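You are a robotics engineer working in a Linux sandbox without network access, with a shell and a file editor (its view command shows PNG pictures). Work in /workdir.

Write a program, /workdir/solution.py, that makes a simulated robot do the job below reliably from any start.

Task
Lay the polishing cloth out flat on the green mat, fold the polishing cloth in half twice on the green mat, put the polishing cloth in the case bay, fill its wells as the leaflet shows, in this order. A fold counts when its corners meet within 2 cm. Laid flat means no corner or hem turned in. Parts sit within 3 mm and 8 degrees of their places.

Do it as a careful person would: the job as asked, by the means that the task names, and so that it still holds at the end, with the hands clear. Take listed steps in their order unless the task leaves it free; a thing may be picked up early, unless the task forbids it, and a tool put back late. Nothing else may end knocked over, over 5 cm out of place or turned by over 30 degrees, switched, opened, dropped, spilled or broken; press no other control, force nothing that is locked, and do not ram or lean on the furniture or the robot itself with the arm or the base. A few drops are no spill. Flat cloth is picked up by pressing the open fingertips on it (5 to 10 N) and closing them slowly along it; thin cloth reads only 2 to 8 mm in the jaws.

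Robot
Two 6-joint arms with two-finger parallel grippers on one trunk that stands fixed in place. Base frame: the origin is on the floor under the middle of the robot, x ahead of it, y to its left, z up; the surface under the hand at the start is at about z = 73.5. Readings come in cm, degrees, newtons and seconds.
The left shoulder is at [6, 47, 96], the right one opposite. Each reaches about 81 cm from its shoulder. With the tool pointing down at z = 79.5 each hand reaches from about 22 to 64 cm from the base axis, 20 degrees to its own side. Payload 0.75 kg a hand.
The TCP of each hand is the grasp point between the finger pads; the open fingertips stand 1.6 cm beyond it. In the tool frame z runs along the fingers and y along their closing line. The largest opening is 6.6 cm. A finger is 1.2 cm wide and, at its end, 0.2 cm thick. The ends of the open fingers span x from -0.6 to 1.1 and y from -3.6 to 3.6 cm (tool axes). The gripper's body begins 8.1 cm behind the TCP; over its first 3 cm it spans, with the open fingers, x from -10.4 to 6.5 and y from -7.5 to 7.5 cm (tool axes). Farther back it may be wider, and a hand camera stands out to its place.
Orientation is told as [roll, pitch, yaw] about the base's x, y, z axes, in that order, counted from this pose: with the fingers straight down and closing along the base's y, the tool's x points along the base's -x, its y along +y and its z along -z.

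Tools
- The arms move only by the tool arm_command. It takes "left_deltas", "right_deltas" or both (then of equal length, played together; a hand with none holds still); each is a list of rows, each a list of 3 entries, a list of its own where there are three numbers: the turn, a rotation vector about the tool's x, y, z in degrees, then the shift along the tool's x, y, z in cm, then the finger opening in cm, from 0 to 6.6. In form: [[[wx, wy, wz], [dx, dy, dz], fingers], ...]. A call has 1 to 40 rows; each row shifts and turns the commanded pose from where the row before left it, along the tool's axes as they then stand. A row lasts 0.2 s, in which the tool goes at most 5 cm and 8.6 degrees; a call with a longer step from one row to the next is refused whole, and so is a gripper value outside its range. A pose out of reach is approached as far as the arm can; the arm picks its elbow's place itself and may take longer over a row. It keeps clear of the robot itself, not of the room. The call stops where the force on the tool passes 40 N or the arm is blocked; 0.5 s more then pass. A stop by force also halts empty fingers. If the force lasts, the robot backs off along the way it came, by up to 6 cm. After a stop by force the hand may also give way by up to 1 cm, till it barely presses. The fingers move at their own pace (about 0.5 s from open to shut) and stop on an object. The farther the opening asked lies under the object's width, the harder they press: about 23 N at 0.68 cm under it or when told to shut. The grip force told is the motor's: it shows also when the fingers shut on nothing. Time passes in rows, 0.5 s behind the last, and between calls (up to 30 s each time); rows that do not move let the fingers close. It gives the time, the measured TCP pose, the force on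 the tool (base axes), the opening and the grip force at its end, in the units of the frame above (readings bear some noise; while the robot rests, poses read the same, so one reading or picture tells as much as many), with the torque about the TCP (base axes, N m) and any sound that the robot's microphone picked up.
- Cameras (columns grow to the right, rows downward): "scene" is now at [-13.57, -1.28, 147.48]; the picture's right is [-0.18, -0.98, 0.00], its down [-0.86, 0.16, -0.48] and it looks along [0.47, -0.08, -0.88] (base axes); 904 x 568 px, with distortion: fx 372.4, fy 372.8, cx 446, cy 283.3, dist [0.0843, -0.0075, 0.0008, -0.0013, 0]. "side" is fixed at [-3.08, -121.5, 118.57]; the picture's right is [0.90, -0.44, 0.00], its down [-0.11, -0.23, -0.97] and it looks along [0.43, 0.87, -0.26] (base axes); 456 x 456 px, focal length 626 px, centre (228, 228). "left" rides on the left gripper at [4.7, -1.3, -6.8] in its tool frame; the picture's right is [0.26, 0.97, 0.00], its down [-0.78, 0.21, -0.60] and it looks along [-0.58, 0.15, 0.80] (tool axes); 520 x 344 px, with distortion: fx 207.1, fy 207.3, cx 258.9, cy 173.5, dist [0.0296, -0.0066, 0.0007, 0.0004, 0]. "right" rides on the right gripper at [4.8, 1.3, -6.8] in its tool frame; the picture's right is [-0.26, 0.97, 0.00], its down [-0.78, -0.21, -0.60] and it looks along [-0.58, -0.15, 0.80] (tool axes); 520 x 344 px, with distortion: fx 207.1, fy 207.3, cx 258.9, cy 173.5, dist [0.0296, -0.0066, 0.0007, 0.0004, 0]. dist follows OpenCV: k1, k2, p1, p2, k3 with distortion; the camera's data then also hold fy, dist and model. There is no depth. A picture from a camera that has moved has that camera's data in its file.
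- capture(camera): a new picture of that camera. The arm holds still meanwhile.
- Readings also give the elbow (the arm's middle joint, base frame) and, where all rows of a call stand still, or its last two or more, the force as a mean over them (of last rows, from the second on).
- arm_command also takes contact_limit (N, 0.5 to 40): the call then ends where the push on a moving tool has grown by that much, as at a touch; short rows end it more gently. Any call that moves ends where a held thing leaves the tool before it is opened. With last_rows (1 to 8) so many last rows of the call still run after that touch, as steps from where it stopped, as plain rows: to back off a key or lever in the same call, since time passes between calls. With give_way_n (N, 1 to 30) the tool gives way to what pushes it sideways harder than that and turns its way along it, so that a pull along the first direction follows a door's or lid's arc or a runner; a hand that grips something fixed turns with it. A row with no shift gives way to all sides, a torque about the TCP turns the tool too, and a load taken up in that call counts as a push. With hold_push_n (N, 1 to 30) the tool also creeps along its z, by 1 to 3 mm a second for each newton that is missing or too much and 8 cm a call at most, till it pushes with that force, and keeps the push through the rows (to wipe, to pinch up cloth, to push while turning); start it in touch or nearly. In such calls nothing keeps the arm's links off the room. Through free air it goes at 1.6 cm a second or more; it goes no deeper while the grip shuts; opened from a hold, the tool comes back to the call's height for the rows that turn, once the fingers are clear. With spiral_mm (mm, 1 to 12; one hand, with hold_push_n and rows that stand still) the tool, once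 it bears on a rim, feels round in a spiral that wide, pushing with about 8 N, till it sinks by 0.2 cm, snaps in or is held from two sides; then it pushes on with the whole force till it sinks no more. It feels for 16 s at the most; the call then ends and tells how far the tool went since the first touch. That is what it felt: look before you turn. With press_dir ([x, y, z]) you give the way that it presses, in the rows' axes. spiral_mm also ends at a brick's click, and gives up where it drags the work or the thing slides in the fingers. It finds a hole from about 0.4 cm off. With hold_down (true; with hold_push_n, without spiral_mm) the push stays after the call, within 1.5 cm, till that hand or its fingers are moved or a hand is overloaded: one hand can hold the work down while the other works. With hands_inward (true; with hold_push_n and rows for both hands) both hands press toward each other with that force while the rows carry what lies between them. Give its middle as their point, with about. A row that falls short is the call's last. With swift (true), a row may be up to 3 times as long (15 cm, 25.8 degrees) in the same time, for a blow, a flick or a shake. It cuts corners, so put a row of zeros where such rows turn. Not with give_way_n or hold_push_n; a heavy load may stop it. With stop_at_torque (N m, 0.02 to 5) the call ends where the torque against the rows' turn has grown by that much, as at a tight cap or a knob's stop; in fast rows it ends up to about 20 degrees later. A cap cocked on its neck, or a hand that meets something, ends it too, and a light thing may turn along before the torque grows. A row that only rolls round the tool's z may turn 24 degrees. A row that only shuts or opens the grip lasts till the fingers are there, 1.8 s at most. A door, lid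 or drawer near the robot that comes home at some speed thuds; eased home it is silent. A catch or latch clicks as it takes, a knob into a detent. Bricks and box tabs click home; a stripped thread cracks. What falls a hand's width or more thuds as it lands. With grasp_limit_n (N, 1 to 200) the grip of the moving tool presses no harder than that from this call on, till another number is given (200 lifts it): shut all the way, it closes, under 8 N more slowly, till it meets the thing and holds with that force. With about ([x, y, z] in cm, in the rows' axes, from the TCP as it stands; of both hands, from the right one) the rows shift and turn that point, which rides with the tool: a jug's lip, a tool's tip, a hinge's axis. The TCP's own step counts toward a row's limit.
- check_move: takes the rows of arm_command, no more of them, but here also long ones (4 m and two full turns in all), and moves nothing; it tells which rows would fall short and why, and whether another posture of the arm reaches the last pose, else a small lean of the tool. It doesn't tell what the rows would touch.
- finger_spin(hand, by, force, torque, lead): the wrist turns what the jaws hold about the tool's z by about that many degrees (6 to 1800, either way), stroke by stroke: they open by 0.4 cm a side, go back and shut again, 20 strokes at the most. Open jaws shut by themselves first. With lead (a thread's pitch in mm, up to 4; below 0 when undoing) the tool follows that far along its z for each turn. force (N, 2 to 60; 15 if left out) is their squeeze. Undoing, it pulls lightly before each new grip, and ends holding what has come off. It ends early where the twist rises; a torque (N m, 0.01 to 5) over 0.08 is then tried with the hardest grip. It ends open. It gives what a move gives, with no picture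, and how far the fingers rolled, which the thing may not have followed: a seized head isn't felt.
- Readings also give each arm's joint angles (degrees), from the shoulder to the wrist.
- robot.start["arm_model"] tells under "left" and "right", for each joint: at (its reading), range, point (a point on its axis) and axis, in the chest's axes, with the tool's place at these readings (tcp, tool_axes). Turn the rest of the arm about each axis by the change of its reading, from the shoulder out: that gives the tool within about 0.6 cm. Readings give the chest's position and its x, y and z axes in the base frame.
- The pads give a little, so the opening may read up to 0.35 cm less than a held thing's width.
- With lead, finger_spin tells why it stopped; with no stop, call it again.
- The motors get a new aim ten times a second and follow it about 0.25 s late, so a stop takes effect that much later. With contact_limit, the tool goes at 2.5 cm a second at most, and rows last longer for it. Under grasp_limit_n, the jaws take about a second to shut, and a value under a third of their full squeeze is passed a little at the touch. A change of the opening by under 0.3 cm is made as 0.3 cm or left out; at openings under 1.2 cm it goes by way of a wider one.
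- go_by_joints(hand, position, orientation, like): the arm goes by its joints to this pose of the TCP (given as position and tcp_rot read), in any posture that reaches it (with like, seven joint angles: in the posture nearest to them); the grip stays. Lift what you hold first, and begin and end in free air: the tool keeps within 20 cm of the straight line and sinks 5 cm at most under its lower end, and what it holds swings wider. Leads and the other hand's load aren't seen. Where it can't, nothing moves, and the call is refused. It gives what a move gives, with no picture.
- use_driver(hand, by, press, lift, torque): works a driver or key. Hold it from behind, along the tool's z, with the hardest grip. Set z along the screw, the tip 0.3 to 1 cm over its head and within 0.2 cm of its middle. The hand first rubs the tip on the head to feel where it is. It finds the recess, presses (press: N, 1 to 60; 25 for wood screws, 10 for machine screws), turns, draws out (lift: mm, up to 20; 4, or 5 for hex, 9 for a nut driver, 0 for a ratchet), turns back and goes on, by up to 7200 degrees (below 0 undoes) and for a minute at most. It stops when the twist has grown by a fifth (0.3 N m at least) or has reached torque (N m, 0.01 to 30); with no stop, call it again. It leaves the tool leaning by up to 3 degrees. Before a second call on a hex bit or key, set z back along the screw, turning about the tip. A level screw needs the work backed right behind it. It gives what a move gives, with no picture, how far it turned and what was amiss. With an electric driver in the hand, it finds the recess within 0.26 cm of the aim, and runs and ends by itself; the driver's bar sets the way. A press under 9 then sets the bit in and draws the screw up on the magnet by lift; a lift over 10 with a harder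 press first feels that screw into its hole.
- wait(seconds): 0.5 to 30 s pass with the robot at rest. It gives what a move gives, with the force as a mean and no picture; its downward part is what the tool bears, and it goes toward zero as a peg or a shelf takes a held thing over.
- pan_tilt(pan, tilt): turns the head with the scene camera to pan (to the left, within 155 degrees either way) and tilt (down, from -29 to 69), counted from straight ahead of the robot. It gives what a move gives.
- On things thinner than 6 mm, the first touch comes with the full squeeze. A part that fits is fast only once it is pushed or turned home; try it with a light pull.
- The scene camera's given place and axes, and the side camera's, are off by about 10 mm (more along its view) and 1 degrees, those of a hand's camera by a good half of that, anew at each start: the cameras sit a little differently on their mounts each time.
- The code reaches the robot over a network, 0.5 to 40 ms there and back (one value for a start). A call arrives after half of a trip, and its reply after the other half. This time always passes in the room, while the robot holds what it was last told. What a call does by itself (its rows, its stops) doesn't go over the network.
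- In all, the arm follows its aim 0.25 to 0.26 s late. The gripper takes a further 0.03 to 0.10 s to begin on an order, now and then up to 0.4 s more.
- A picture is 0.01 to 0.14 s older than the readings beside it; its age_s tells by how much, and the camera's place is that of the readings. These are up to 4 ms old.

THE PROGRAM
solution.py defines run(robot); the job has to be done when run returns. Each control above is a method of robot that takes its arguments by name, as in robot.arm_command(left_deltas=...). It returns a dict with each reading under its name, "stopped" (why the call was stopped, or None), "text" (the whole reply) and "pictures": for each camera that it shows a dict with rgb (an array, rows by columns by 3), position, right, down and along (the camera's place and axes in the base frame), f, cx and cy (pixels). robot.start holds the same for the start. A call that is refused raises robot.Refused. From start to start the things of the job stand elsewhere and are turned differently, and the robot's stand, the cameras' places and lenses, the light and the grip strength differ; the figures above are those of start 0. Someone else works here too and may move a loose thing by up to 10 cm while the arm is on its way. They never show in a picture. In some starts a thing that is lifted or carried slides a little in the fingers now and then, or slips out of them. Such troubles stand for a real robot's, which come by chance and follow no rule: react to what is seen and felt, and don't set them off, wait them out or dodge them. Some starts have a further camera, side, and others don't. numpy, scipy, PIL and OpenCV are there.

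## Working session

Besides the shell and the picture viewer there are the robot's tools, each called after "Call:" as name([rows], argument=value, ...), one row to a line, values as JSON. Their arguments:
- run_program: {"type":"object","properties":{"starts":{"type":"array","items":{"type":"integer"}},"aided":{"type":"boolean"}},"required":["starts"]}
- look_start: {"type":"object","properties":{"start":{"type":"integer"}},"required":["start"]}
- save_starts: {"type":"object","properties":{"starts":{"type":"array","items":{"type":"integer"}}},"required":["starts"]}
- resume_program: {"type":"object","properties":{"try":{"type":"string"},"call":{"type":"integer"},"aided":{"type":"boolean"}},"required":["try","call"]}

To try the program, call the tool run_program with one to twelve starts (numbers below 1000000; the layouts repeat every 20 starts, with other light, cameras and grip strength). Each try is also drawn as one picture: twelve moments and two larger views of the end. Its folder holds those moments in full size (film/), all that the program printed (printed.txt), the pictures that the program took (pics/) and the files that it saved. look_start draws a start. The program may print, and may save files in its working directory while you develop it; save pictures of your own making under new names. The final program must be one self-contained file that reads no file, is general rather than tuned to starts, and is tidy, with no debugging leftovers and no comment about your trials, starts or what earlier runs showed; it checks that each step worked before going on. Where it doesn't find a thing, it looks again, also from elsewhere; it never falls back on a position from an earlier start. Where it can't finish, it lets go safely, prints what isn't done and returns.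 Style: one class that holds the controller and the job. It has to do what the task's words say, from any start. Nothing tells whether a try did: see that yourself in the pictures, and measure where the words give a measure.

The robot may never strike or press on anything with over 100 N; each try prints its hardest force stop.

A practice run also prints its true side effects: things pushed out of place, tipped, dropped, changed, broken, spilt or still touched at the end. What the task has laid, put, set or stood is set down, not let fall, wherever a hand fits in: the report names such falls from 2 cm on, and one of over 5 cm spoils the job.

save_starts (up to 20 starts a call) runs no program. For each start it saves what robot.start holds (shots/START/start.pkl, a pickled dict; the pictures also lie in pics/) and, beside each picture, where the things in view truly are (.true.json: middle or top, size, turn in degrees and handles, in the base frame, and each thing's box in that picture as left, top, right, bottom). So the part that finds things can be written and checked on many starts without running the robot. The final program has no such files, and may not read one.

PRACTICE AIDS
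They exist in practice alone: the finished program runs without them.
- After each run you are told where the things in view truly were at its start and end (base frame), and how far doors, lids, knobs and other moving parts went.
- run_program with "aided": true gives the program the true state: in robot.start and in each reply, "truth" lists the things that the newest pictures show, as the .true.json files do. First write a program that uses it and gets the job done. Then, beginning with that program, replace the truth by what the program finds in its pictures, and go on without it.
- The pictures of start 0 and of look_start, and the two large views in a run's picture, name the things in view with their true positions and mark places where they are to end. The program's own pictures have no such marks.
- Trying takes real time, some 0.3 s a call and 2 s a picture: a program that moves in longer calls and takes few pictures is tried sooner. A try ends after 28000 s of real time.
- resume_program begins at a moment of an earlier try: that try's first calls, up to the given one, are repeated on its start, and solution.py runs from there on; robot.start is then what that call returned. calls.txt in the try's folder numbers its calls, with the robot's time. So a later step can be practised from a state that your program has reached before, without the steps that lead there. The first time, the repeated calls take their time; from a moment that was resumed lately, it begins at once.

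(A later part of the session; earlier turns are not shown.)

```bash
cd /workdir; ls; wc -l src/*.py dev.py; cat src/00_head.py src/10_arms.py
```

```text
__pycache__
base.py
cm.py
dev.py
dv.py
exp.py
fing.py
hm.py
ident.py
kin.py
lg.py
mont.py
pdata.py
pics
plan1.py
runs
shots
solution.py
src
start0
tm.py
tmp
v.sh
vis.py
vv.sh
  156 src/00_head.py
  220 src/10_arms.py
  234 src/20_cams.py
  115 src/30_cloth_sight.py
  105 src/40_cloth_hand.py
  119 src/45_flat.py
  234 src/50_fold.py
  230 src/60_parts_sight.py
  143 src/70_parts.py
  129 dev.py
 1685 total
"""Lay out and fold a polishing cloth, put it in its case and fill the case's wells.

Lengths are in cm and angles in degrees, in the robot's base frame. A pose is
(point, axes) of the middle between the fingertips, where it truly is.
"""
import re

import cv2
import numpy as np
from scipy.optimize import least_squares
from scipy.spatial.transform import Rotation

HANDS = ("left", "right")
SIDE = {"left": 1, "right": -1}
UP = np.array([0.0, 0.0, 1.0])
TOOL_DOWN = np.diag([-1.0, 1.0, -1.0])
TIP = np.array([0.4, 0.0, 1.6])     # the fingertips, from the TCP in tool axes
UPPER_ARM, FOREARM, HAND = 30.6, 30.0, 20.0
OPEN = 6.6
BODY = np.array([                   # boxes round the gripper, in tool axes from the fingertips
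    [[-3.4, -7.5, -10.1], [2.6, 7.5, -6.6]],
    [[-10.8, -2.5, -14.6], [2.6, 2.5, -9.7]],
    [[2.6, -3.5, -11.0], [6.3, 3.5, -7.9]],
    [[-4.5, -4.5, -23.0], [4.5, 4.5, -10.0]]])

TABLE_Z = 73.5
MAT_Z = 73.7
TRAVEL_Z = 88.0                     # fingertips at this height clear all that stands on the table
MAT = 37.0                          # side of the green mat
CLOTH = 30.0                        # side of the cloth
CASE_Z = 75.7                       # top of the case's block of wells
FLOOR_Z = 73.9                      # floor of the wells and the bay
WELL_DEPTH = 1.68                   # below the chamfer
BAY = np.array([0.0, 5.0, 0.0])     # the bay's middle, in the case's axes

# The parts in the leaflet's order. well: x, y and radius in the case's axes; grip: the fingertips' height
# over the foot; bands: (bottom, top, radius, colour) from the foot up; rings: (height, radius, half the arc)
# of the edges that the camera of the holding hand sees.
PARTS = {
    "dust blower": {
        "well": (7.2, -12.1, 1.27), "grip": 3.5,
        "bands": ((0, 3.4, 1.2, "red"), (3.4, 5.7, 1.8, "red"), (5.7, 8.8, 0.3, None)),
        "rings": ((0, 1.18, 40), (6.8, 0.33, 110), (8.8, 0.17, 180))},
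    "lens spray": {
        "well": (7.2, -7.1, 1.47), "grip": 3.6,
        "bands": ((0, 2.8, 1.4, None), (2.8, 6.4, 1.4, "cool"), (6.4, 8.8, 0.9, "blue")),
        "rings": ((0, 1.4, 70), (2.37, 1.41, 70), (5.0, 1.41, 60), (6.26, 0.94, 80), (8.8, 0.8, 180))},
    "dusting brush": {
        "well": (1.82, -12.1, 1.02), "grip": 2.8,
        "bands": ((0, 4.0, 0.95, "dark"), (4.0, 5.3, 0.8, None), (5.3, 7.2, 0.95, "brown")),
        "rings": ((0, 0.95, 70), (4.1, 0.8, 70), (5.3, 0.74, 70), (7.2, 0.68, 180))},
    "swab tube": {
        "well": (1.82, -7.1, 1.17), "grip": 4.2,
        "bands": ((0, 2.2, 1.1, None), (2.2, 4.9, 1.1, "dark"), (4.9, 6.5, 1.1, None), (6.5, 7.6, 1.15, "yellow")),
        "rings": ((0, 1.1, 70), (2.53, 1.11, 70), (5.1, 1.11, 60), (6.35, 1.16, 60), (7.55, 1.17, 180))},
    "grease pot": {
        "well": (-2.58, -9.6, 1.88), "grip": 2.1,
        "bands": ((0, 2.6, 1.78, None), (2.6, 3.6, 1.85, "slate")),
        "rings": ((0, 1.8, 60), (2.6, 1.86, 60), (3.6, 1.85, 180))},
    "green filter": {
        "well": (-7.2, -12.1, 1.69), "grip": 1.9,
        "bands": ((0, 3.2, 1.6, "green"),), "rings": ((0, 1.6, 60), (3.2, 1.6, 180))},
    "red filter": {
        "well": (-7.2, -7.1, 1.69), "grip": 1.9,
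        "bands": ((0, 3.2, 1.6, "red"),), "rings": ((0, 1.6, 60), (3.2, 1.6, 180))}}


def vec(*values):
    return np.array(values, float)


def norm(v):
    return np.linalg.norm(v, axis=-1)


def unit(v):
    return v / np.maximum(norm(v), 1e-9)[..., None]


def turn(rotvec):
    return Rotation.from_rotvec(rotvec, degrees=True).as_matrix()


def rotvec(matrix):
    return Rotation.from_matrix(matrix).as_rotvec(degrees=True)


def heading(v):
    return np.degrees(np.arctan2(v[1], v[0]))


def toward(angle):
    return vec(np.cos(np.radians(angle)), np.sin(np.radians(angle)), 0)


def wrap(angle, period=360.0):
    return (angle + period / 2) % period - period / 2


def above(value, limit, width):
    """A soft test: 0 well under the limit, 1 well over it."""
    return np.clip((value - limit) / width + 0.5, 0, 1)


def at_height(point, z):
    return vec(point[0], point[1], z)


def grid(half_x, half_y, step):
    """Level offsets round the origin."""
    x, y = np.meshgrid(*(np.arange(-half, half + step / 2, step) for half in (half_x, half_y)))
    return np.stack([x.ravel(), y.ravel(), np.zeros(x.size)], -1)


def yaw_of(axes):
    """The yaw of a tool once it is stood upright the shortest way."""
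    upright = turn(unit(np.cross(axes[:, 2], -UP)) * lean_of(axes)) @ axes
    return heading(-upright[:, 0])


def lean_of(axes):
    return np.degrees(np.arccos(np.clip(-axes[2, 2], -1, 1)))


def tool_axes(yaw, lean=0.0):
    """Fingers down, leaning forward along yaw, closing level and across it."""
    return turn(UP * yaw) @ turn(vec(0, -lean, 0)) @ TOOL_DOWN


class Job:
    """The controller and the job."""

    def __init__(self, robot):
        self.robot = robot
        self.reading = robot.start
        self.shoulder = {h: np.add(robot.start["arm_model"][h]["point"][1], robot.start["chest position"])
                         for h in HANDS}
        self.command = {h: self.read_tcp(h) for h in HANDS}
        self.opening = {h: OPEN for h in HANDS}
        self.arm_errors = {h: [] for h in HANDS}
        self.told_mount, self.mount = {}, {}
        for h in HANDS:
            camera = self.camera_of(robot.start["pictures"][h])
            point, axes = self.command[h]
            self.told_mount[h] = (axes.T @ (camera["at"] - point) - TIP, axes.T @ camera["axes"])
            self.mount[h] = self.told_mount[h]
        self.gains = {name: np.ones(3) for name in HANDS + ("scene",)}
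        self.head_error = np.zeros(6)
        self.mat, self.mat_axes = None, np.eye(3)
        self.grip_turn = {h: 0 for h in HANDS}
        self.let_go_at = []
        self.case, self.case_axes = None, np.eye(3)
        self.places = {}
        self.seated = []
        self.done = []

    # ------------------------------------------------------------------ arms

    def read_tcp(self, hand):
        angles = self.reading[hand + "_tcp_rot"]
        axes = Rotation.from_euler("xyz", angles, degrees=True).as_matrix() @ TOOL_DOWN
        return np.array(self.reading[hand + "_position"], float), axes

    def arm_plane(self, hand, point, axes):
        """The turn into the arm's upright plane, and a key for how near two postures are."""
        wrist = point - HAND * axes[:, 2]
        return turn(UP * heading(wrist - self.shoulder[hand])), np.r_[point, wrist]

    def arm_error(self, hand, point, axes):
        """Shift and turn from a read pose to the true one, smoothed over all sightings but the last."""
        if not self.arm_errors[hand]:
            return np.zeros(3), np.eye(3)
        plane, key = self.arm_plane(hand, point, axes)
        keys, errors = (np.array(column) for column in zip(*self.arm_errors[hand][-40:]))

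        def likeness(a):
            return 4 + np.exp(-(norm(a - keys) / 45) ** 2) + 0.05 * np.exp(-(norm(a - keys) / 20) ** 2)

        noise = np.diag([0.1] * (len(keys) - 1) + [0.001])
        error = likeness(key) @ np.linalg.solve(likeness(keys[:, None]) + noise, errors)
        return plane @ error[:3], turn(plane @ error[3:])

    def note_arm_error(self, hand, read, true):
        plane, key = self.arm_plane(hand, *read)
        error = np.r_[plane.T @ (true[0] - read[0]), plane.T @ rotvec(true[1] @ read[1].T)]
        self.arm_errors[hand].append((key, error))

    def true_pose(self, hand, point, axes):
        shift, rotation = self.arm_error(hand, point, axes)
        return point + shift, rotation @ axes

    def tcp_for(self, hand, point, axes):
        read = point, axes
        for _ in range(3):
            shift, rotation = self.arm_error(hand, *read)
            read = point - shift, rotation.T @ axes
        return read[0] - read[1] @ TIP, read[1]

    def pose(self, hand):
        """Where the fingertips are."""
        point, axes = self.read_tcp(hand)
        return self.true_pose(hand, point + axes @ TIP, axes)

    def aim(self, hand):
        """Where the fingertips are told to be."""
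        point, axes = self.command[hand]
        return self.true_pose(hand, point + axes @ TIP, axes)

    def reaches(self, hand, point, axes, margin=2.4):
        shift, rotation = self.arm_error(hand, point, axes)
        axes = rotation.T @ axes
        wrist = point - shift - axes @ TIP - HAND * axes[:, 2] - self.shoulder[hand]
        span, out = norm(wrist), norm(wrist[:2])
        if not 16 < span < UPPER_ARM + FOREARM - margin:
            return False
        rise = np.arctan2(out, wrist[2]) - np.arccos((UPPER_ARM ** 2 + span ** 2 - FOREARM ** 2)
                                                     / (2 * UPPER_ARM * span))
        elbow = UPPER_ARM * (toward(heading(wrist)) * np.sin(rise) + UP * np.cos(rise))
        forearm = unit(wrist - elbow)
        bent_down = np.cross(forearm, axes[:, 2]) @ toward(heading(wrist) + 90)
        return np.degrees(rise) < 81.3 - margin and bent_down > 0.3 and forearm @ axes[:, 2] > -0.5

    def clearance(self, point, axes, opening=OPEN, ignore=()):
        """How far the gripper stays from all that stands on the table."""
        balls = [np.r_[foot + axis * z, radius] for name, (foot, axis) in self.places.items() if name not in ignore
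                 for low, high, radius, _ in PARTS[name]["bands"] for z in np.linspace(low + radius / 3, high - radius / 3, 3)]
        if not balls:
            return np.inf
        balls = np.array(balls)
        fingers = np.array([[[-half, opening / 2, top], [half, opening / 2 + thick, top + 1.65]]
                            for half, thick, top in ((1.1, 0.9, -1.65), (1.6, 1.6, -3.3), (2.1, 2.3, -4.95), (2.6, 3, -6.6))])
        boxes = np.concatenate([BODY, fingers])
        local = (balls[:, :3] - point) @ axes
        local[:, 1] = np.abs(local[:, 1])
        outside = np.maximum(np.maximum(boxes[:, :1] - local, local - boxes[:, 1:]), 0)
        return (norm(outside) - balls[:, 3]).min()

    def bearing(self, hand, point):
        return heading(point - self.shoulder[hand])

    def leaning(self, hand, point, yaw=None, wish=0):
        """Tool axes with this yaw that lean away from the shoulder as near to the wish as the reach allows."""
        out = self.bearing(hand, point)
        for lean in np.r_[np.arange(wish, 85, 2), np.arange(wish - 2, -1, -2)]:
            axes = turn(toward(out - 90) * lean) @ tool_axes(out if yaw is None else yaw)
            if self.reaches(hand, point, axes):
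                return axes
        return None

    def route(self, ways, step=4.0):
        """Rows of TCP poses through the waypoints; each is {hand: (point, axes, opening)}."""
        now = {h: self.command[h] + (self.opening[h],) for way in ways for h in way}
        rows = {h: [] for h in now}
        for way in ways:
            goal = dict(now)
            for h, (point, axes, opening) in way.items():
                pose = now[h][:2] if point is None else self.tcp_for(h, point, axes)
                goal[h] = pose + (now[h][2] if opening is None else opening,)
            turns = {h: rotvec(now[h][1].T @ goal[h][1]) for h in now}
            count = max(max(norm(goal[h][0] - now[h][0]) / step, norm(turns[h]) / 8.3) for h in now)
            count = max(1, int(np.ceil(count)))
            for h in now:
                rows[h] += [(now[h][0] + (goal[h][0] - now[h][0]) * f, now[h][1] @ turn(turns[h] * f), goal[h][2])
                            for f in np.arange(1, count + 1) / count]
            now = goal
        return rows

    def play(self, rows, **options):
        """Send the rows; False if the robot stopped on the way."""
        for first in range(0, len(next(iter(rows.values()))), 40):
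            passed, deltas = {}, {}
            for h in rows:
                passed[h] = [self.command[h] + (self.opening[h],)] + rows[h][first:first + 40]
                deltas[h + "_deltas"] = [[rotvec(a[1].T @ b[1]).tolist(), (a[1].T @ (b[0] - a[0])).tolist(),
                                          float(b[2])] for a, b in zip(passed[h], passed[h][1:])]
            lags = {h: self.command[h][0] - self.read_tcp(h)[0] for h in rows}
            self.reading = self.robot.arm_command(**deltas, **options)
            short = [line for line in self.reading["text"].splitlines() if "short by" in line]
            stop = self.reading["stopped"] or "".join(short)
            for h in rows:
                point, axes, self.opening[h] = passed[h][-1]
                self.command[h] = (point, axes)
                if stop:
                    self.resume_after_stop(h, passed[h], stop, lags[h])
            if stop:
                return False
        return True

    def resume_after_stop(self, hand, passed, stop, lag):
        """After a stop the command lies on the rows' line, as far as the tool got."""
        found = re.search(r"row (\d+)", stop)
        row = min(int(found.group(1)), len(passed) - 1) if found else len(passed) - 1
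        self.opening[hand] = passed[row][2]
        point, axes = self.read_tcp(hand)
        if "now the measured one" in stop and (hand in stop or "hand)" not in stop):
            self.command[hand] = (point, axes)
            return
        best = np.inf
        for a, b in zip(passed[:row], passed[1:row + 1]):
            for f in np.linspace(0, 1, 11):
                pose = (a[0] + (b[0] - a[0]) * f, a[1] @ turn(rotvec(a[1].T @ b[1]) * f))
                miss = norm(pose[0] - point) + 0.05 * norm(rotvec(pose[1].T @ axes))
                if miss < best:
                    best, self.command[hand] = miss, pose
        if best > 2.5 or hand + " hand out of reach" in stop:
            self.command[hand] = (point + lag, axes)

    def move(self, hand, point, axes=None, opening=None, step=4.0, rest=0, **options):
        axes = self.aim(hand)[1] if axes is None else axes
        ways = [{hand: (point, axes, opening)}] + [{hand: (None, None, None)}] * rest
        return self.play(self.route(ways, step), **options)

    def steer(self, goals, **options):
        """One step to {hand: (point, axes)} that also makes up for how far the hand trails."""
        way = {}
        for h, (point, axes) in goals.items():
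            (at, turned), (aim, aimed) = self.pose(h), self.aim(h)
            lag, twist = aim - at, rotvec(aimed @ turned.T)
            way[h] = (point + lag / max(1, norm(lag) / 2.5), turn(twist / max(1, norm(twist) / 7)) @ axes, None)
        return self.play(self.route([way], 1.5), **options)

    def station(self, hand, point=None, axes=None):
        """A pose, by default the present aim, as (point, yaw, least lean) with the yaw as the wrist counts it."""
        if point is None:
            point, axes = self.aim(hand)
        out = self.bearing(hand, point)
        return point, out + wrap(yaw_of(axes) - out), lean_of(axes)

    def ways_along(self, stations, step=4.6):
        """Waypoints through a list of {hand: station} that lean as the reach needs; None if out of reach."""
        ways = []
        for start, end in zip(stations, stations[1:]):
            count = int(max(max(norm(end[h][0] - start[h][0]) / step, abs(end[h][1] - start[h][1]) / 24) for h in end)) + 1
            for f in np.arange(1, count + 1) / count:
                ways.append({})
                for h in end:
                    point, yaw, least = (u + (v - u) * f for u, v in zip(start[h], end[h]))
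                    ways[-1][h] = (point, self.leaning(h, point, yaw, least), None)
                    if ways[-1][h][1] is None:
                        return None
        return ways

    def room_along(self, stations):
        """The least clearance on the way through these stations; far below zero if they are out of reach."""
        ways = self.ways_along(stations[:1] + stations)
        return -99 if ways is None else min(self.clearance(*way[h][:2], 3) for way in ways for h in way)

    def carry(self, stations, step=2.5, **options):
        """Take the hands together from where they are through a list of {hand: station}."""
        ways = self.ways_along([{h: self.station(h) for h in stations[0]}] + stations, step)
        return ways is not None and self.play(self.route(ways, 4.95), **options)

    def approach(self, poses, opening):
        """Go over everything on the table to {hand: (point, axes)}."""
        start = {h: self.station(h) for h in poses}
        end = {h: self.station(h, *poses[h]) for h in poses}
        stations = [start]
        if any(norm((end[h][0] - start[h][0])[:2]) > 6 or abs(end[h][1] - start[h][1]) > 30 for h in poses):
            stations += [{h: (at_height(p, max(p[2], TRAVEL_Z)), yaw, lean) for h, (p, yaw, lean) in place.items()}
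                         for place in (start, end)]
        ways = (self.ways_along(stations) or []) + [{h: poses[h] + (None,) for h in poses}]
        ways = [{h: way[h][:2] + (opening,) for h in way} for way in ways]
        return self.play(self.route(ways + [{h: (None, None, None) for h in poses}], 4.8))

    def grip(self, openings, **options):
        """Work the fingers through {hand: openings} with the arms still."""
        count = max(len(o) for o in openings.values())
        return self.play({h: [self.command[h] + (o[min(i, len(o) - 1)],) for i in range(count)]
                          for h, o in openings.items()}, **options)

    def parking(self, hand):
        return self.shoulder[hand] + vec(18, 0, 8), tool_axes(-10 * SIDE[hand])

    def park(self, *hands):
        """Raise the hands, then draw them back beside the shoulders."""
        self.approach({h: self.parking(h) for h in hands or HANDS}, OPEN)
```

```bash
cd /workdir; cat src/20_cams.py src/30_cloth_sight.py
```

```text
    # --------------------------------------------------------------- cameras

    @staticmethod
    def camera_of(picture):
        u, _, v = np.linalg.svd(np.array([picture["right"], picture["down"], picture["along"]], float).T)
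        lens = np.array([[picture["f"], 0, picture["cx"]], [0, picture.get("fy", picture["f"]), picture["cy"]],
                         [0, 0, 1.0]])
        return {"at": np.array(picture["position"], float), "axes": u @ v, "lens": lens,
                "dist": np.array(picture.get("dist", np.zeros(5)), float),
                "rgb": np.asarray(picture["rgb"], np.float32)}

    @staticmethod
    def moved(camera, change):
        return dict(camera, at=camera["at"] + change[:3], axes=turn(change[3:6]) @ camera["axes"])

    @staticmethod
    def project(camera, points):
        local = (points - camera["at"]) @ camera["axes"]
        depth = np.maximum(local[..., 2], 1e-3)
        x, y = local[..., 0] / depth, local[..., 1] / depth
        k1, k2, p1, p2 = camera["dist"][:4]
        r2 = np.minimum(x * x + y * y, 4)
        scale = 1 + k1 * r2 + k2 * r2 * r2
        plane = np.stack([x * scale + 2 * p1 * x * y + p2 * (r2 + 2 * x * x),
                          y * scale + 2 * p2 * x * y + p1 * (r2 + 2 * y * y)], -1)
        return plane * np.diag(camera["lens"])[:2] + camera["lens"][:2, 2]

    @staticmethod
    def on_plane(camera, pixels, z):
        flat = cv2.undistortPoints(np.array(pixels, float).reshape(-1, 1, 2), camera["lens"], camera["dist"])
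        rays = np.c_[flat[:, 0], np.ones(len(flat))] @ camera["axes"].T
        return camera["at"] + rays * ((z - camera["at"][2]) / rays[:, 2])[:, None]

    @staticmethod
    def sample(image, pixels):
        pixels = np.clip(pixels, -9, 9999).astype(np.float32)
        return cv2.remap(image, pixels[..., 0], pixels[..., 1], cv2.INTER_LINEAR, borderValue=0)

    @staticmethod
    def chroma(rgb):
        """Log ratios of red and of blue to green."""
        log = np.log(rgb + 4)
        return log[..., 0] - log[..., 1], log[..., 2] - log[..., 1]

    def look(self, name):
        """A new picture with the best known pose of its camera."""
        camera = self.camera_of(self.robot.capture(camera=name)["pictures"][name])
        camera["rgb"] *= self.gains[name].astype(np.float32)
        camera["name"] = name
        if name == "scene":
            return self.moved(camera, self.head_error)
        offset, axes = self.told_mount[name]
        tool = camera["axes"] @ axes.T
        camera["read"] = (camera["at"] - tool @ offset, tool)
        return self.mounted(camera, self.true_pose(name, *camera["read"]))

    def mounted(self, camera, pose):
        offset, axes = self.mount[camera["name"]]
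        return dict(camera, at=pose[0] + pose[1] @ offset, axes=pose[1] @ axes)

    def pose_behind(self, camera):
        """The pose of the hand that carries this camera."""
        offset, axes = self.mount[camera["name"]]
        tool = camera["axes"] @ axes.T
        return camera["at"] - tool @ offset, tool

    def edge_hits(self, camera, points, outward, width, strength):
        """Search across model edges, width pixels to each side.

        strength(inside, outside) rates the colours on both sides of a place.
        Gives the best pixels, the edges' normals in the picture and the ratings.
        """
        pixels = self.project(camera, points)
        normals = unit(self.project(camera, points + outward * 1e-2) - pixels)
        steps = np.arange(-width - 2, width + 2.01, 0.25)
        lines = pixels[:, None] + normals[:, None] * steps[None, :, None]
        colours = self.sample(cv2.GaussianBlur(camera["rgb"], (0, 0), 0.7), lines)
        rating = strength(colours[:, :-16], colours[:, 16:]) * (colours.sum(-1).min(1) > 0)[:, None]
        peak = rating * np.abs(colours[:, 11:-5] - colours[:, 5:-11]).sum(-1)
        rows, best = np.arange(len(points)), peak.argmax(1)
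        return lines[rows, best + 8], normals, rating[rows, best]

    def fit_camera(self, camera, edges, widths, spread):
        """Correct a camera's pose on known edges: a list of (points, along, outward, strength).

        spread tells how far each of the six numbers may be off, 0 for none.
        Gives the change, and for each point whether it was seen in its place.
        """
        points, along = (np.concatenate([edge[i] for edge in edges]) for i in (0, 1))
        change, seen = np.zeros(6), np.zeros(len(points), bool)
        for width in widths:
            guess = self.moved(camera, change)
            found = [self.edge_hits(guess, p, out, width, strength) for p, _, out, strength in edges]
            hits, _, rating = (np.concatenate(column) for column in zip(*found))
            good = rating > 0
            if good.sum() < 12:
                return change, np.zeros(len(points), bool)
            tangent = unit(self.project(guess, points + along * 1e-2) - self.project(guess, points))
            across = tangent[:, ::-1] * vec(1, -1)

            def misses(x):
                return ((self.project(self.moved(camera, x), points) - hits) * across).sum(1)

            def costs(x, scale):
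                off = misses(x * spread)[good] / max(scale, 0.5)
                return np.r_[np.sign(off) * np.sqrt(np.log1p(off ** 2)), x / 2]

            for scale in (width / 3, width / 8):
                change = spread * least_squares(costs, change / np.maximum(spread, 1e-9), args=(scale,), max_nfev=15).x
            seen = good & (np.abs(misses(change)) < 1.2)
        return change, seen

    # ----------------------------------------------------------- calibration

    @staticmethod
    def finger_edges(opening):
        """Points on the fingertips' outline as the hand's camera sees it, with tangents and normals."""
        points, along, outward = [], [], []
        for side in (1, -1):
            front, back = vec(0.486, opening / 2, 0), vec(-0.486, opening / 2 - 0.01, -0.02)
            rim = front + vec(0, 0.19, 0)
            for a, b, out in ((front, back, vec(0, -1, 0)), (rim, rim + vec(0.62, 1.27, -3), vec(1, 0, 0.2)),
                              (back, back + vec(-1.09, 0.31, -3), vec(-0.3, -1, 0))):
                mirror = vec(1, side, 1)
                points += [(a + (b - a) * f) * mirror for f in np.linspace(0.15, 0.85, 8)]
                along += [(b - a) * mirror] * 8
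                outward += [out * mirror] * 8
        return np.array(points), np.array(along), np.array(outward)

    def calibrate_mount(self, camera):
        """Find where a hand's camera sits from its view of the open fingers."""
        hand = camera["name"]
        view = dict(camera, at=self.told_mount[hand][0], axes=self.told_mount[hand][1])
        points, along, outward = self.finger_edges(self.reading[hand + "_opening"])
        normals = unit(self.project(view, points + outward * 1e-2) - self.project(view, points))
        light = cv2.GaussianBlur(np.log(view["rgb"][..., 1] + 25), (0, 0), 2)
        axis = np.arange(-2.2, 2.21, 0.17)
        shifts = np.stack(np.meshgrid(axis, axis, axis), -1).reshape(-1, 3)
        pixels = self.project(view, points[None] - shifts[:, None])
        contrast = self.sample(light, pixels + 3 * normals) - self.sample(light, pixels - 3 * normals)
        view["at"] = view["at"] + shifts[np.clip(contrast, 0, 0.6).mean(1).argmax()]

        def brighter(inside, outside):
            return 1.0 * (outside[..., 1] > 1.25 * inside[..., 1] + 4)

        change, seen = self.fit_camera(view, [(points, along, outward, brighter)], (6, 3, 2),
                                       vec(1, 1, 1, 0.2, 0.2, 0.2))
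        if seen.mean() < 0.7:
            return False
        view = self.moved(view, change)
        self.mount[hand] = (view["at"], view["axes"])
        return True

    def on_mat(self, x, y, z=MAT_Z):
        return at_height(self.mat + self.mat_axes @ vec(x, y, 0), z)

    def mat_edges(self):
        def green_to_wood(inside, outside):
            red, blue = self.chroma(outside)
            return 1.0 * ((self.chroma(inside)[0] < -0.22) & (inside[..., 1] > 35) & (red > -0.14) & (red < 0.26)
                          & (blue < -0.06) & (outside[..., 0] > 1.35 * inside[..., 0]))

        edges = []
        for angle in (0, 90, 180, 270):
            out, along = self.mat_axes @ toward(angle), self.mat_axes @ toward(angle + 90)
            points = self.mat + out * MAT / 2 + along * np.linspace(-17.5, 17.5, 30)[:, None]
            edges.append((points, np.tile(along, (30, 1)), np.tile(out, (30, 1)), green_to_wood))
        return edges

    def fit_to_mat(self, camera, widths, spread):
        """The change that puts the camera right by the mat's edges, or None if too few show."""
        change, seen = self.fit_camera(camera, self.mat_edges(), widths, spread)
        sides = np.sort(seen.reshape(4, -1).sum(1))
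        return change if sides[1] >= 7 and sides.sum() >= 45 else None

    def balance_colours(self, camera):
        """Set a camera's gains so that the mat has its known colour."""
        grid = np.array([[self.on_mat(x, y) for x in range(-16, 17, 2)] for y in range(-16, 17, 2)])
        colours = self.sample(camera["rgb"], self.project(camera, grid)).reshape(-1, 3)
        colours = colours[(self.chroma(colours)[0] < -0.25) & (colours[:, 1] > 55)]
        if len(colours) > 30:
            gains = vec(71, 114, 94) / np.median(colours, 0)
            self.gains[camera["name"]] = self.gains[camera["name"]] * gains / gains[1]

    def find_mat(self, camera):
        red, _ = self.chroma(cv2.GaussianBlur(camera["rgb"], (0, 0), 1.2))
        green = (red < -0.27) & (camera["rgb"][..., 1] > camera["rgb"][..., 2]) & (camera["rgb"][..., 1] > 45)
        green = cv2.morphologyEx(green.astype(np.uint8), cv2.MORPH_OPEN, np.ones((3, 3), np.uint8))
        outlines = cv2.findContours(green, cv2.RETR_EXTERNAL, cv2.CHAIN_APPROX_NONE)[0]
        for outline in sorted(outlines, key=cv2.contourArea, reverse=True)[:3]:
            points = self.on_plane(camera, outline[:, 0], MAT_Z)[:, :2].astype(np.float32)
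            centre, size, angle = cv2.minAreaRect(points)
            if max(abs(s - MAT) for s in size) < 4:
                self.mat, self.mat_axes = at_height(centre, MAT_Z), turn(UP * wrap(angle, 90))
                return True
        return False

    def calibrate_head(self):
        """Find the mat and set the scene camera right by it."""
        for pan, tilt in ((0, 48), (15, 44), (-15, 52)):
            self.reading = self.robot.pan_tilt(pan=pan, tilt=tilt)
            camera = self.look("scene")
            if self.find_mat(camera):
                change = self.fit_to_mat(camera, (6, 3, 2), vec(1, 1, 1, 0.7, 0.7, 1.5))
                if change is not None:
                    self.head_error = change
                    self.balance_colours(self.moved(camera, change))
                    return True
        return False

    def calibrate_arm(self, hand):
        """Look at the mat from two places to learn the camera's mount and the arm's error."""
        side = SIDE[hand]
        mounted = False
        for x, y, z, yaw in ((-12, 9, 25, -30), (3, 15, 25, -90), (-13, 12, 20, -60), (-8, 14, 30, -45)):
            point = self.on_mat(x, y * side, TABLE_Z + z)
            axes = self.leaning(hand, point, yaw * side)
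            if axes is None:
                continue
            self.move(hand, point, axes, OPEN, 4.8, rest=2)
            camera = self.look(hand)
            mounted = mounted or self.calibrate_mount(camera)
            camera = self.mounted(camera, self.true_pose(hand, *camera["read"]))
            change = self.fit_to_mat(camera, (26, 12, 5, 2), vec(1, 1, 0.7, 3, 3, 3)) if mounted else None
            if change is not None:
                camera = self.moved(camera, change)
                self.note_arm_error(hand, camera["read"], self.pose_behind(camera))
                if len(self.arm_errors[hand]) == 1:
                    self.balance_colours(camera)
                else:
                    break
        self.park(hand)
        return bool(self.arm_errors[hand])


    # ------------------------------------------------------ seeing the cloth

    def behind_fingers(self, camera):
        """The pixels of a hand's picture that its fingers cover."""
        point, axes = self.pose_behind(camera)
        gap = self.reading[camera["name"] + "_opening"] / 2
        shape = np.array([[x, gap + y, z] for xs, ys, z in (((-0.6, 0.6), (-0.1, 0.3), 0.1), ((-2.4, 1.7), (0, 2.4), -5))
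                          for x in xs for y in ys])
        covered = np.zeros(camera["rgb"].shape[:2], np.uint8)
        for side in (1, -1):
            pixels = self.project(camera, point + (shape * vec(1, side, 1)) @ axes.T)
            cv2.fillConvexPoly(covered, cv2.convexHull(np.clip(pixels, -999, 1999).astype(np.int32)), 1)
        return covered

    def cloth_outline(self, camera, centre=None, z=MAT_Z + 0.1):
        """The cloth's outline from above, anticlockwise in steps of 0.2, and which of it is in plain view.

        With a centre, only the part near it. None if no cloth shows.
        """
        if centre is None:
            cell, (x, y) = 0.125, np.meshgrid(np.arange(-30, 32, 0.125), np.arange(-24, 52, 0.125))
        else:
            middle = (centre - self.mat) @ self.mat_axes
            cell, (x, y) = 0.06, np.meshgrid(*(middle[i] + np.arange(-11, 11, 0.06) for i in (0, 1)))
        ground = np.stack([x, y, np.full_like(x, z - MAT_Z)], -1) @ self.mat_axes.T + self.mat
        pixels = self.project(camera, ground)
        rgb = cv2.GaussianBlur(self.sample(camera["rgb"], pixels), (0, 0), 1)
        plain = 1 - (self.behind_fingers(camera) if camera["name"] in HANDS else 0 * camera["rgb"][..., 0])
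        plain = (self.sample(plain.astype(np.float32), pixels) > 0.99).astype(np.uint8)
        red, blue = self.chroma(rgb)
        over_mat = np.maximum(abs(x), abs(y)) < MAT / 2 - 0.6
        mask = np.where(over_mat, (red > 0.06) & (rgb[..., 0] > 35), (red > 0.29) & (red - blue > 0.62)) & plain
        mask = cv2.morphologyEx(mask, cv2.MORPH_CLOSE, np.ones((5, 5), np.uint8))
        outlines = cv2.findContours(mask, cv2.RETR_EXTERNAL, cv2.CHAIN_APPROX_NONE)[0]
        outline = max(outlines, key=cv2.contourArea, default=None)
        if outline is None or cv2.contourArea(outline) * cell ** 2 < (60 if centre is None else 6):
            return None
        if cv2.contourArea(outline, oriented=True) < 0:
            outline = outline[::-1]
        cells = outline[:, 0, 1], outline[:, 0, 0]
        plain = cv2.erode(plain, np.ones((7, 7), np.uint8), borderValue=0)[cells]
        points = sum(np.roll(ground[cells], shift, 0) for shift in (-2, -1, 0, 1, 2)) / 5
        length = np.r_[0, np.cumsum(norm(np.roll(points, -1, 0) - points))]
        stations = np.arange(0, length[-1], 0.2)
        points = np.stack([np.interp(stations, length[:-1], points[:, i]) for i in range(3)], -1)
        return points, np.interp(stations, length[:-1], plain) > 0.9

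    @staticmethod
    def corners_of(outline):
        """The outline's corners: tip, inward heading, angle, blunt (tip to outline) and both straight runs."""
        points, plain = outline
        ahead, behind = (unit(np.roll(points, shift, 0) - points) for shift in (-12, 12))
        sharp = np.where(np.cross(ahead, behind)[:, 2] > 0, (ahead * behind).sum(1), -1)
        peaks = sharp >= np.max([np.roll(sharp, shift) for shift in range(-10, 11)], 0)
        corners = []
        for i in np.flatnonzero(peaks & (sharp > -0.75) & plain):
            lines = []
            for way in (1, -1):
                run = (i + way * np.arange(4, 160)) % len(points)
                near = points[run[:15]][plain[run[:15]]]
                if len(near) < 7:
                    break
                along = np.linalg.svd(near - near.mean(0))[2][0]
                along = along * np.sign(along @ (near[-1] - near[0]))
                off = np.abs(np.cross(along, points[run] - near.mean(0))[:, 2])
                bent = np.flatnonzero(off > 0.25 + 0.016 * np.arange(len(run)))
                lines.append((near.mean(0), along, 0.2 * (4 + (bent[0] if len(bent) else len(run)))))
            if len(lines) < 2 or abs(np.cross(lines[0][1], lines[1][1])[2]) < 0.3:
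                continue
            (a, u, run_ahead), (b, v, run_behind) = lines
            tip = a + u * np.cross(b - a, v)[2] / np.cross(u, v)[2]
            blunt = norm(points - tip).min()
            corners.append({"tip": tip if blunt < 0.8 else points[i], "yaw": heading(u + v), "blunt": blunt,
                            "angle": np.degrees(np.arccos(u @ v)), "runs": (run_ahead, run_behind)})
        return corners

    @staticmethod
    def corner_doubt(corner):
        """How unlike a true corner of the cloth this is; under 1 it is a good one."""
        return (abs(corner["angle"] - 88) / 25 + max(0, corner["blunt"] - 0.3) / 0.4
                + max(0, 6 - min(corner["runs"])) / 4 + max(0, 12 - max(corner["runs"])) / 20)

    def see_cloth(self):
        """The cloth's outline, corners (the best first), area and enclosing box; None if it does not show."""
        self.park()
        outline = self.cloth_outline(self.look("scene"))
        if outline is None:
            return None
        flat = outline[0][:, :2].astype(np.float32)
        box = cv2.minAreaRect(flat)
        return {"outline": outline[0], "corners": sorted(self.corners_of(outline), key=self.corner_doubt),
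                "area": cv2.contourArea(flat), "sides": sorted(box[1]),
                "box": np.array([at_height(p, MAT_Z) for p in cv2.boxPoints(box)])}

    def box_corner(self, sight, way):
        """The cloth's corner that lies farthest along the heading way; its doubt is high if it is amiss."""
        ideal = max(sight["box"], key=lambda p: p @ toward(way))
        corner = min(sight["corners"], key=lambda c: norm(c["tip"] - ideal), default=None)
        if corner is None or norm(corner["tip"] - ideal) > 4:
            return {"tip": ideal, "yaw": way + 180, "blunt": 4, "angle": 90, "runs": (0, 0)}
        return corner

    def overhang(self, sight):
        return np.abs((sight["outline"] - self.mat) @ self.mat_axes)[:, :2].max() - MAT / 2

    def corner_from_hand(self, hand, corner):
        """The same corner as the hand's camera shows it, or None."""
        outline = self.cloth_outline(self.look(hand), corner["tip"])

        def unlike(other):
            return norm(other["tip"] - corner["tip"]) / 3 + abs(wrap(other["yaw"] - corner["yaw"])) / 60

        best = min(self.corners_of(outline) if outline else [], key=unlike, default=None)
        return best if best and unlike(best) < 1.3 else None
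```

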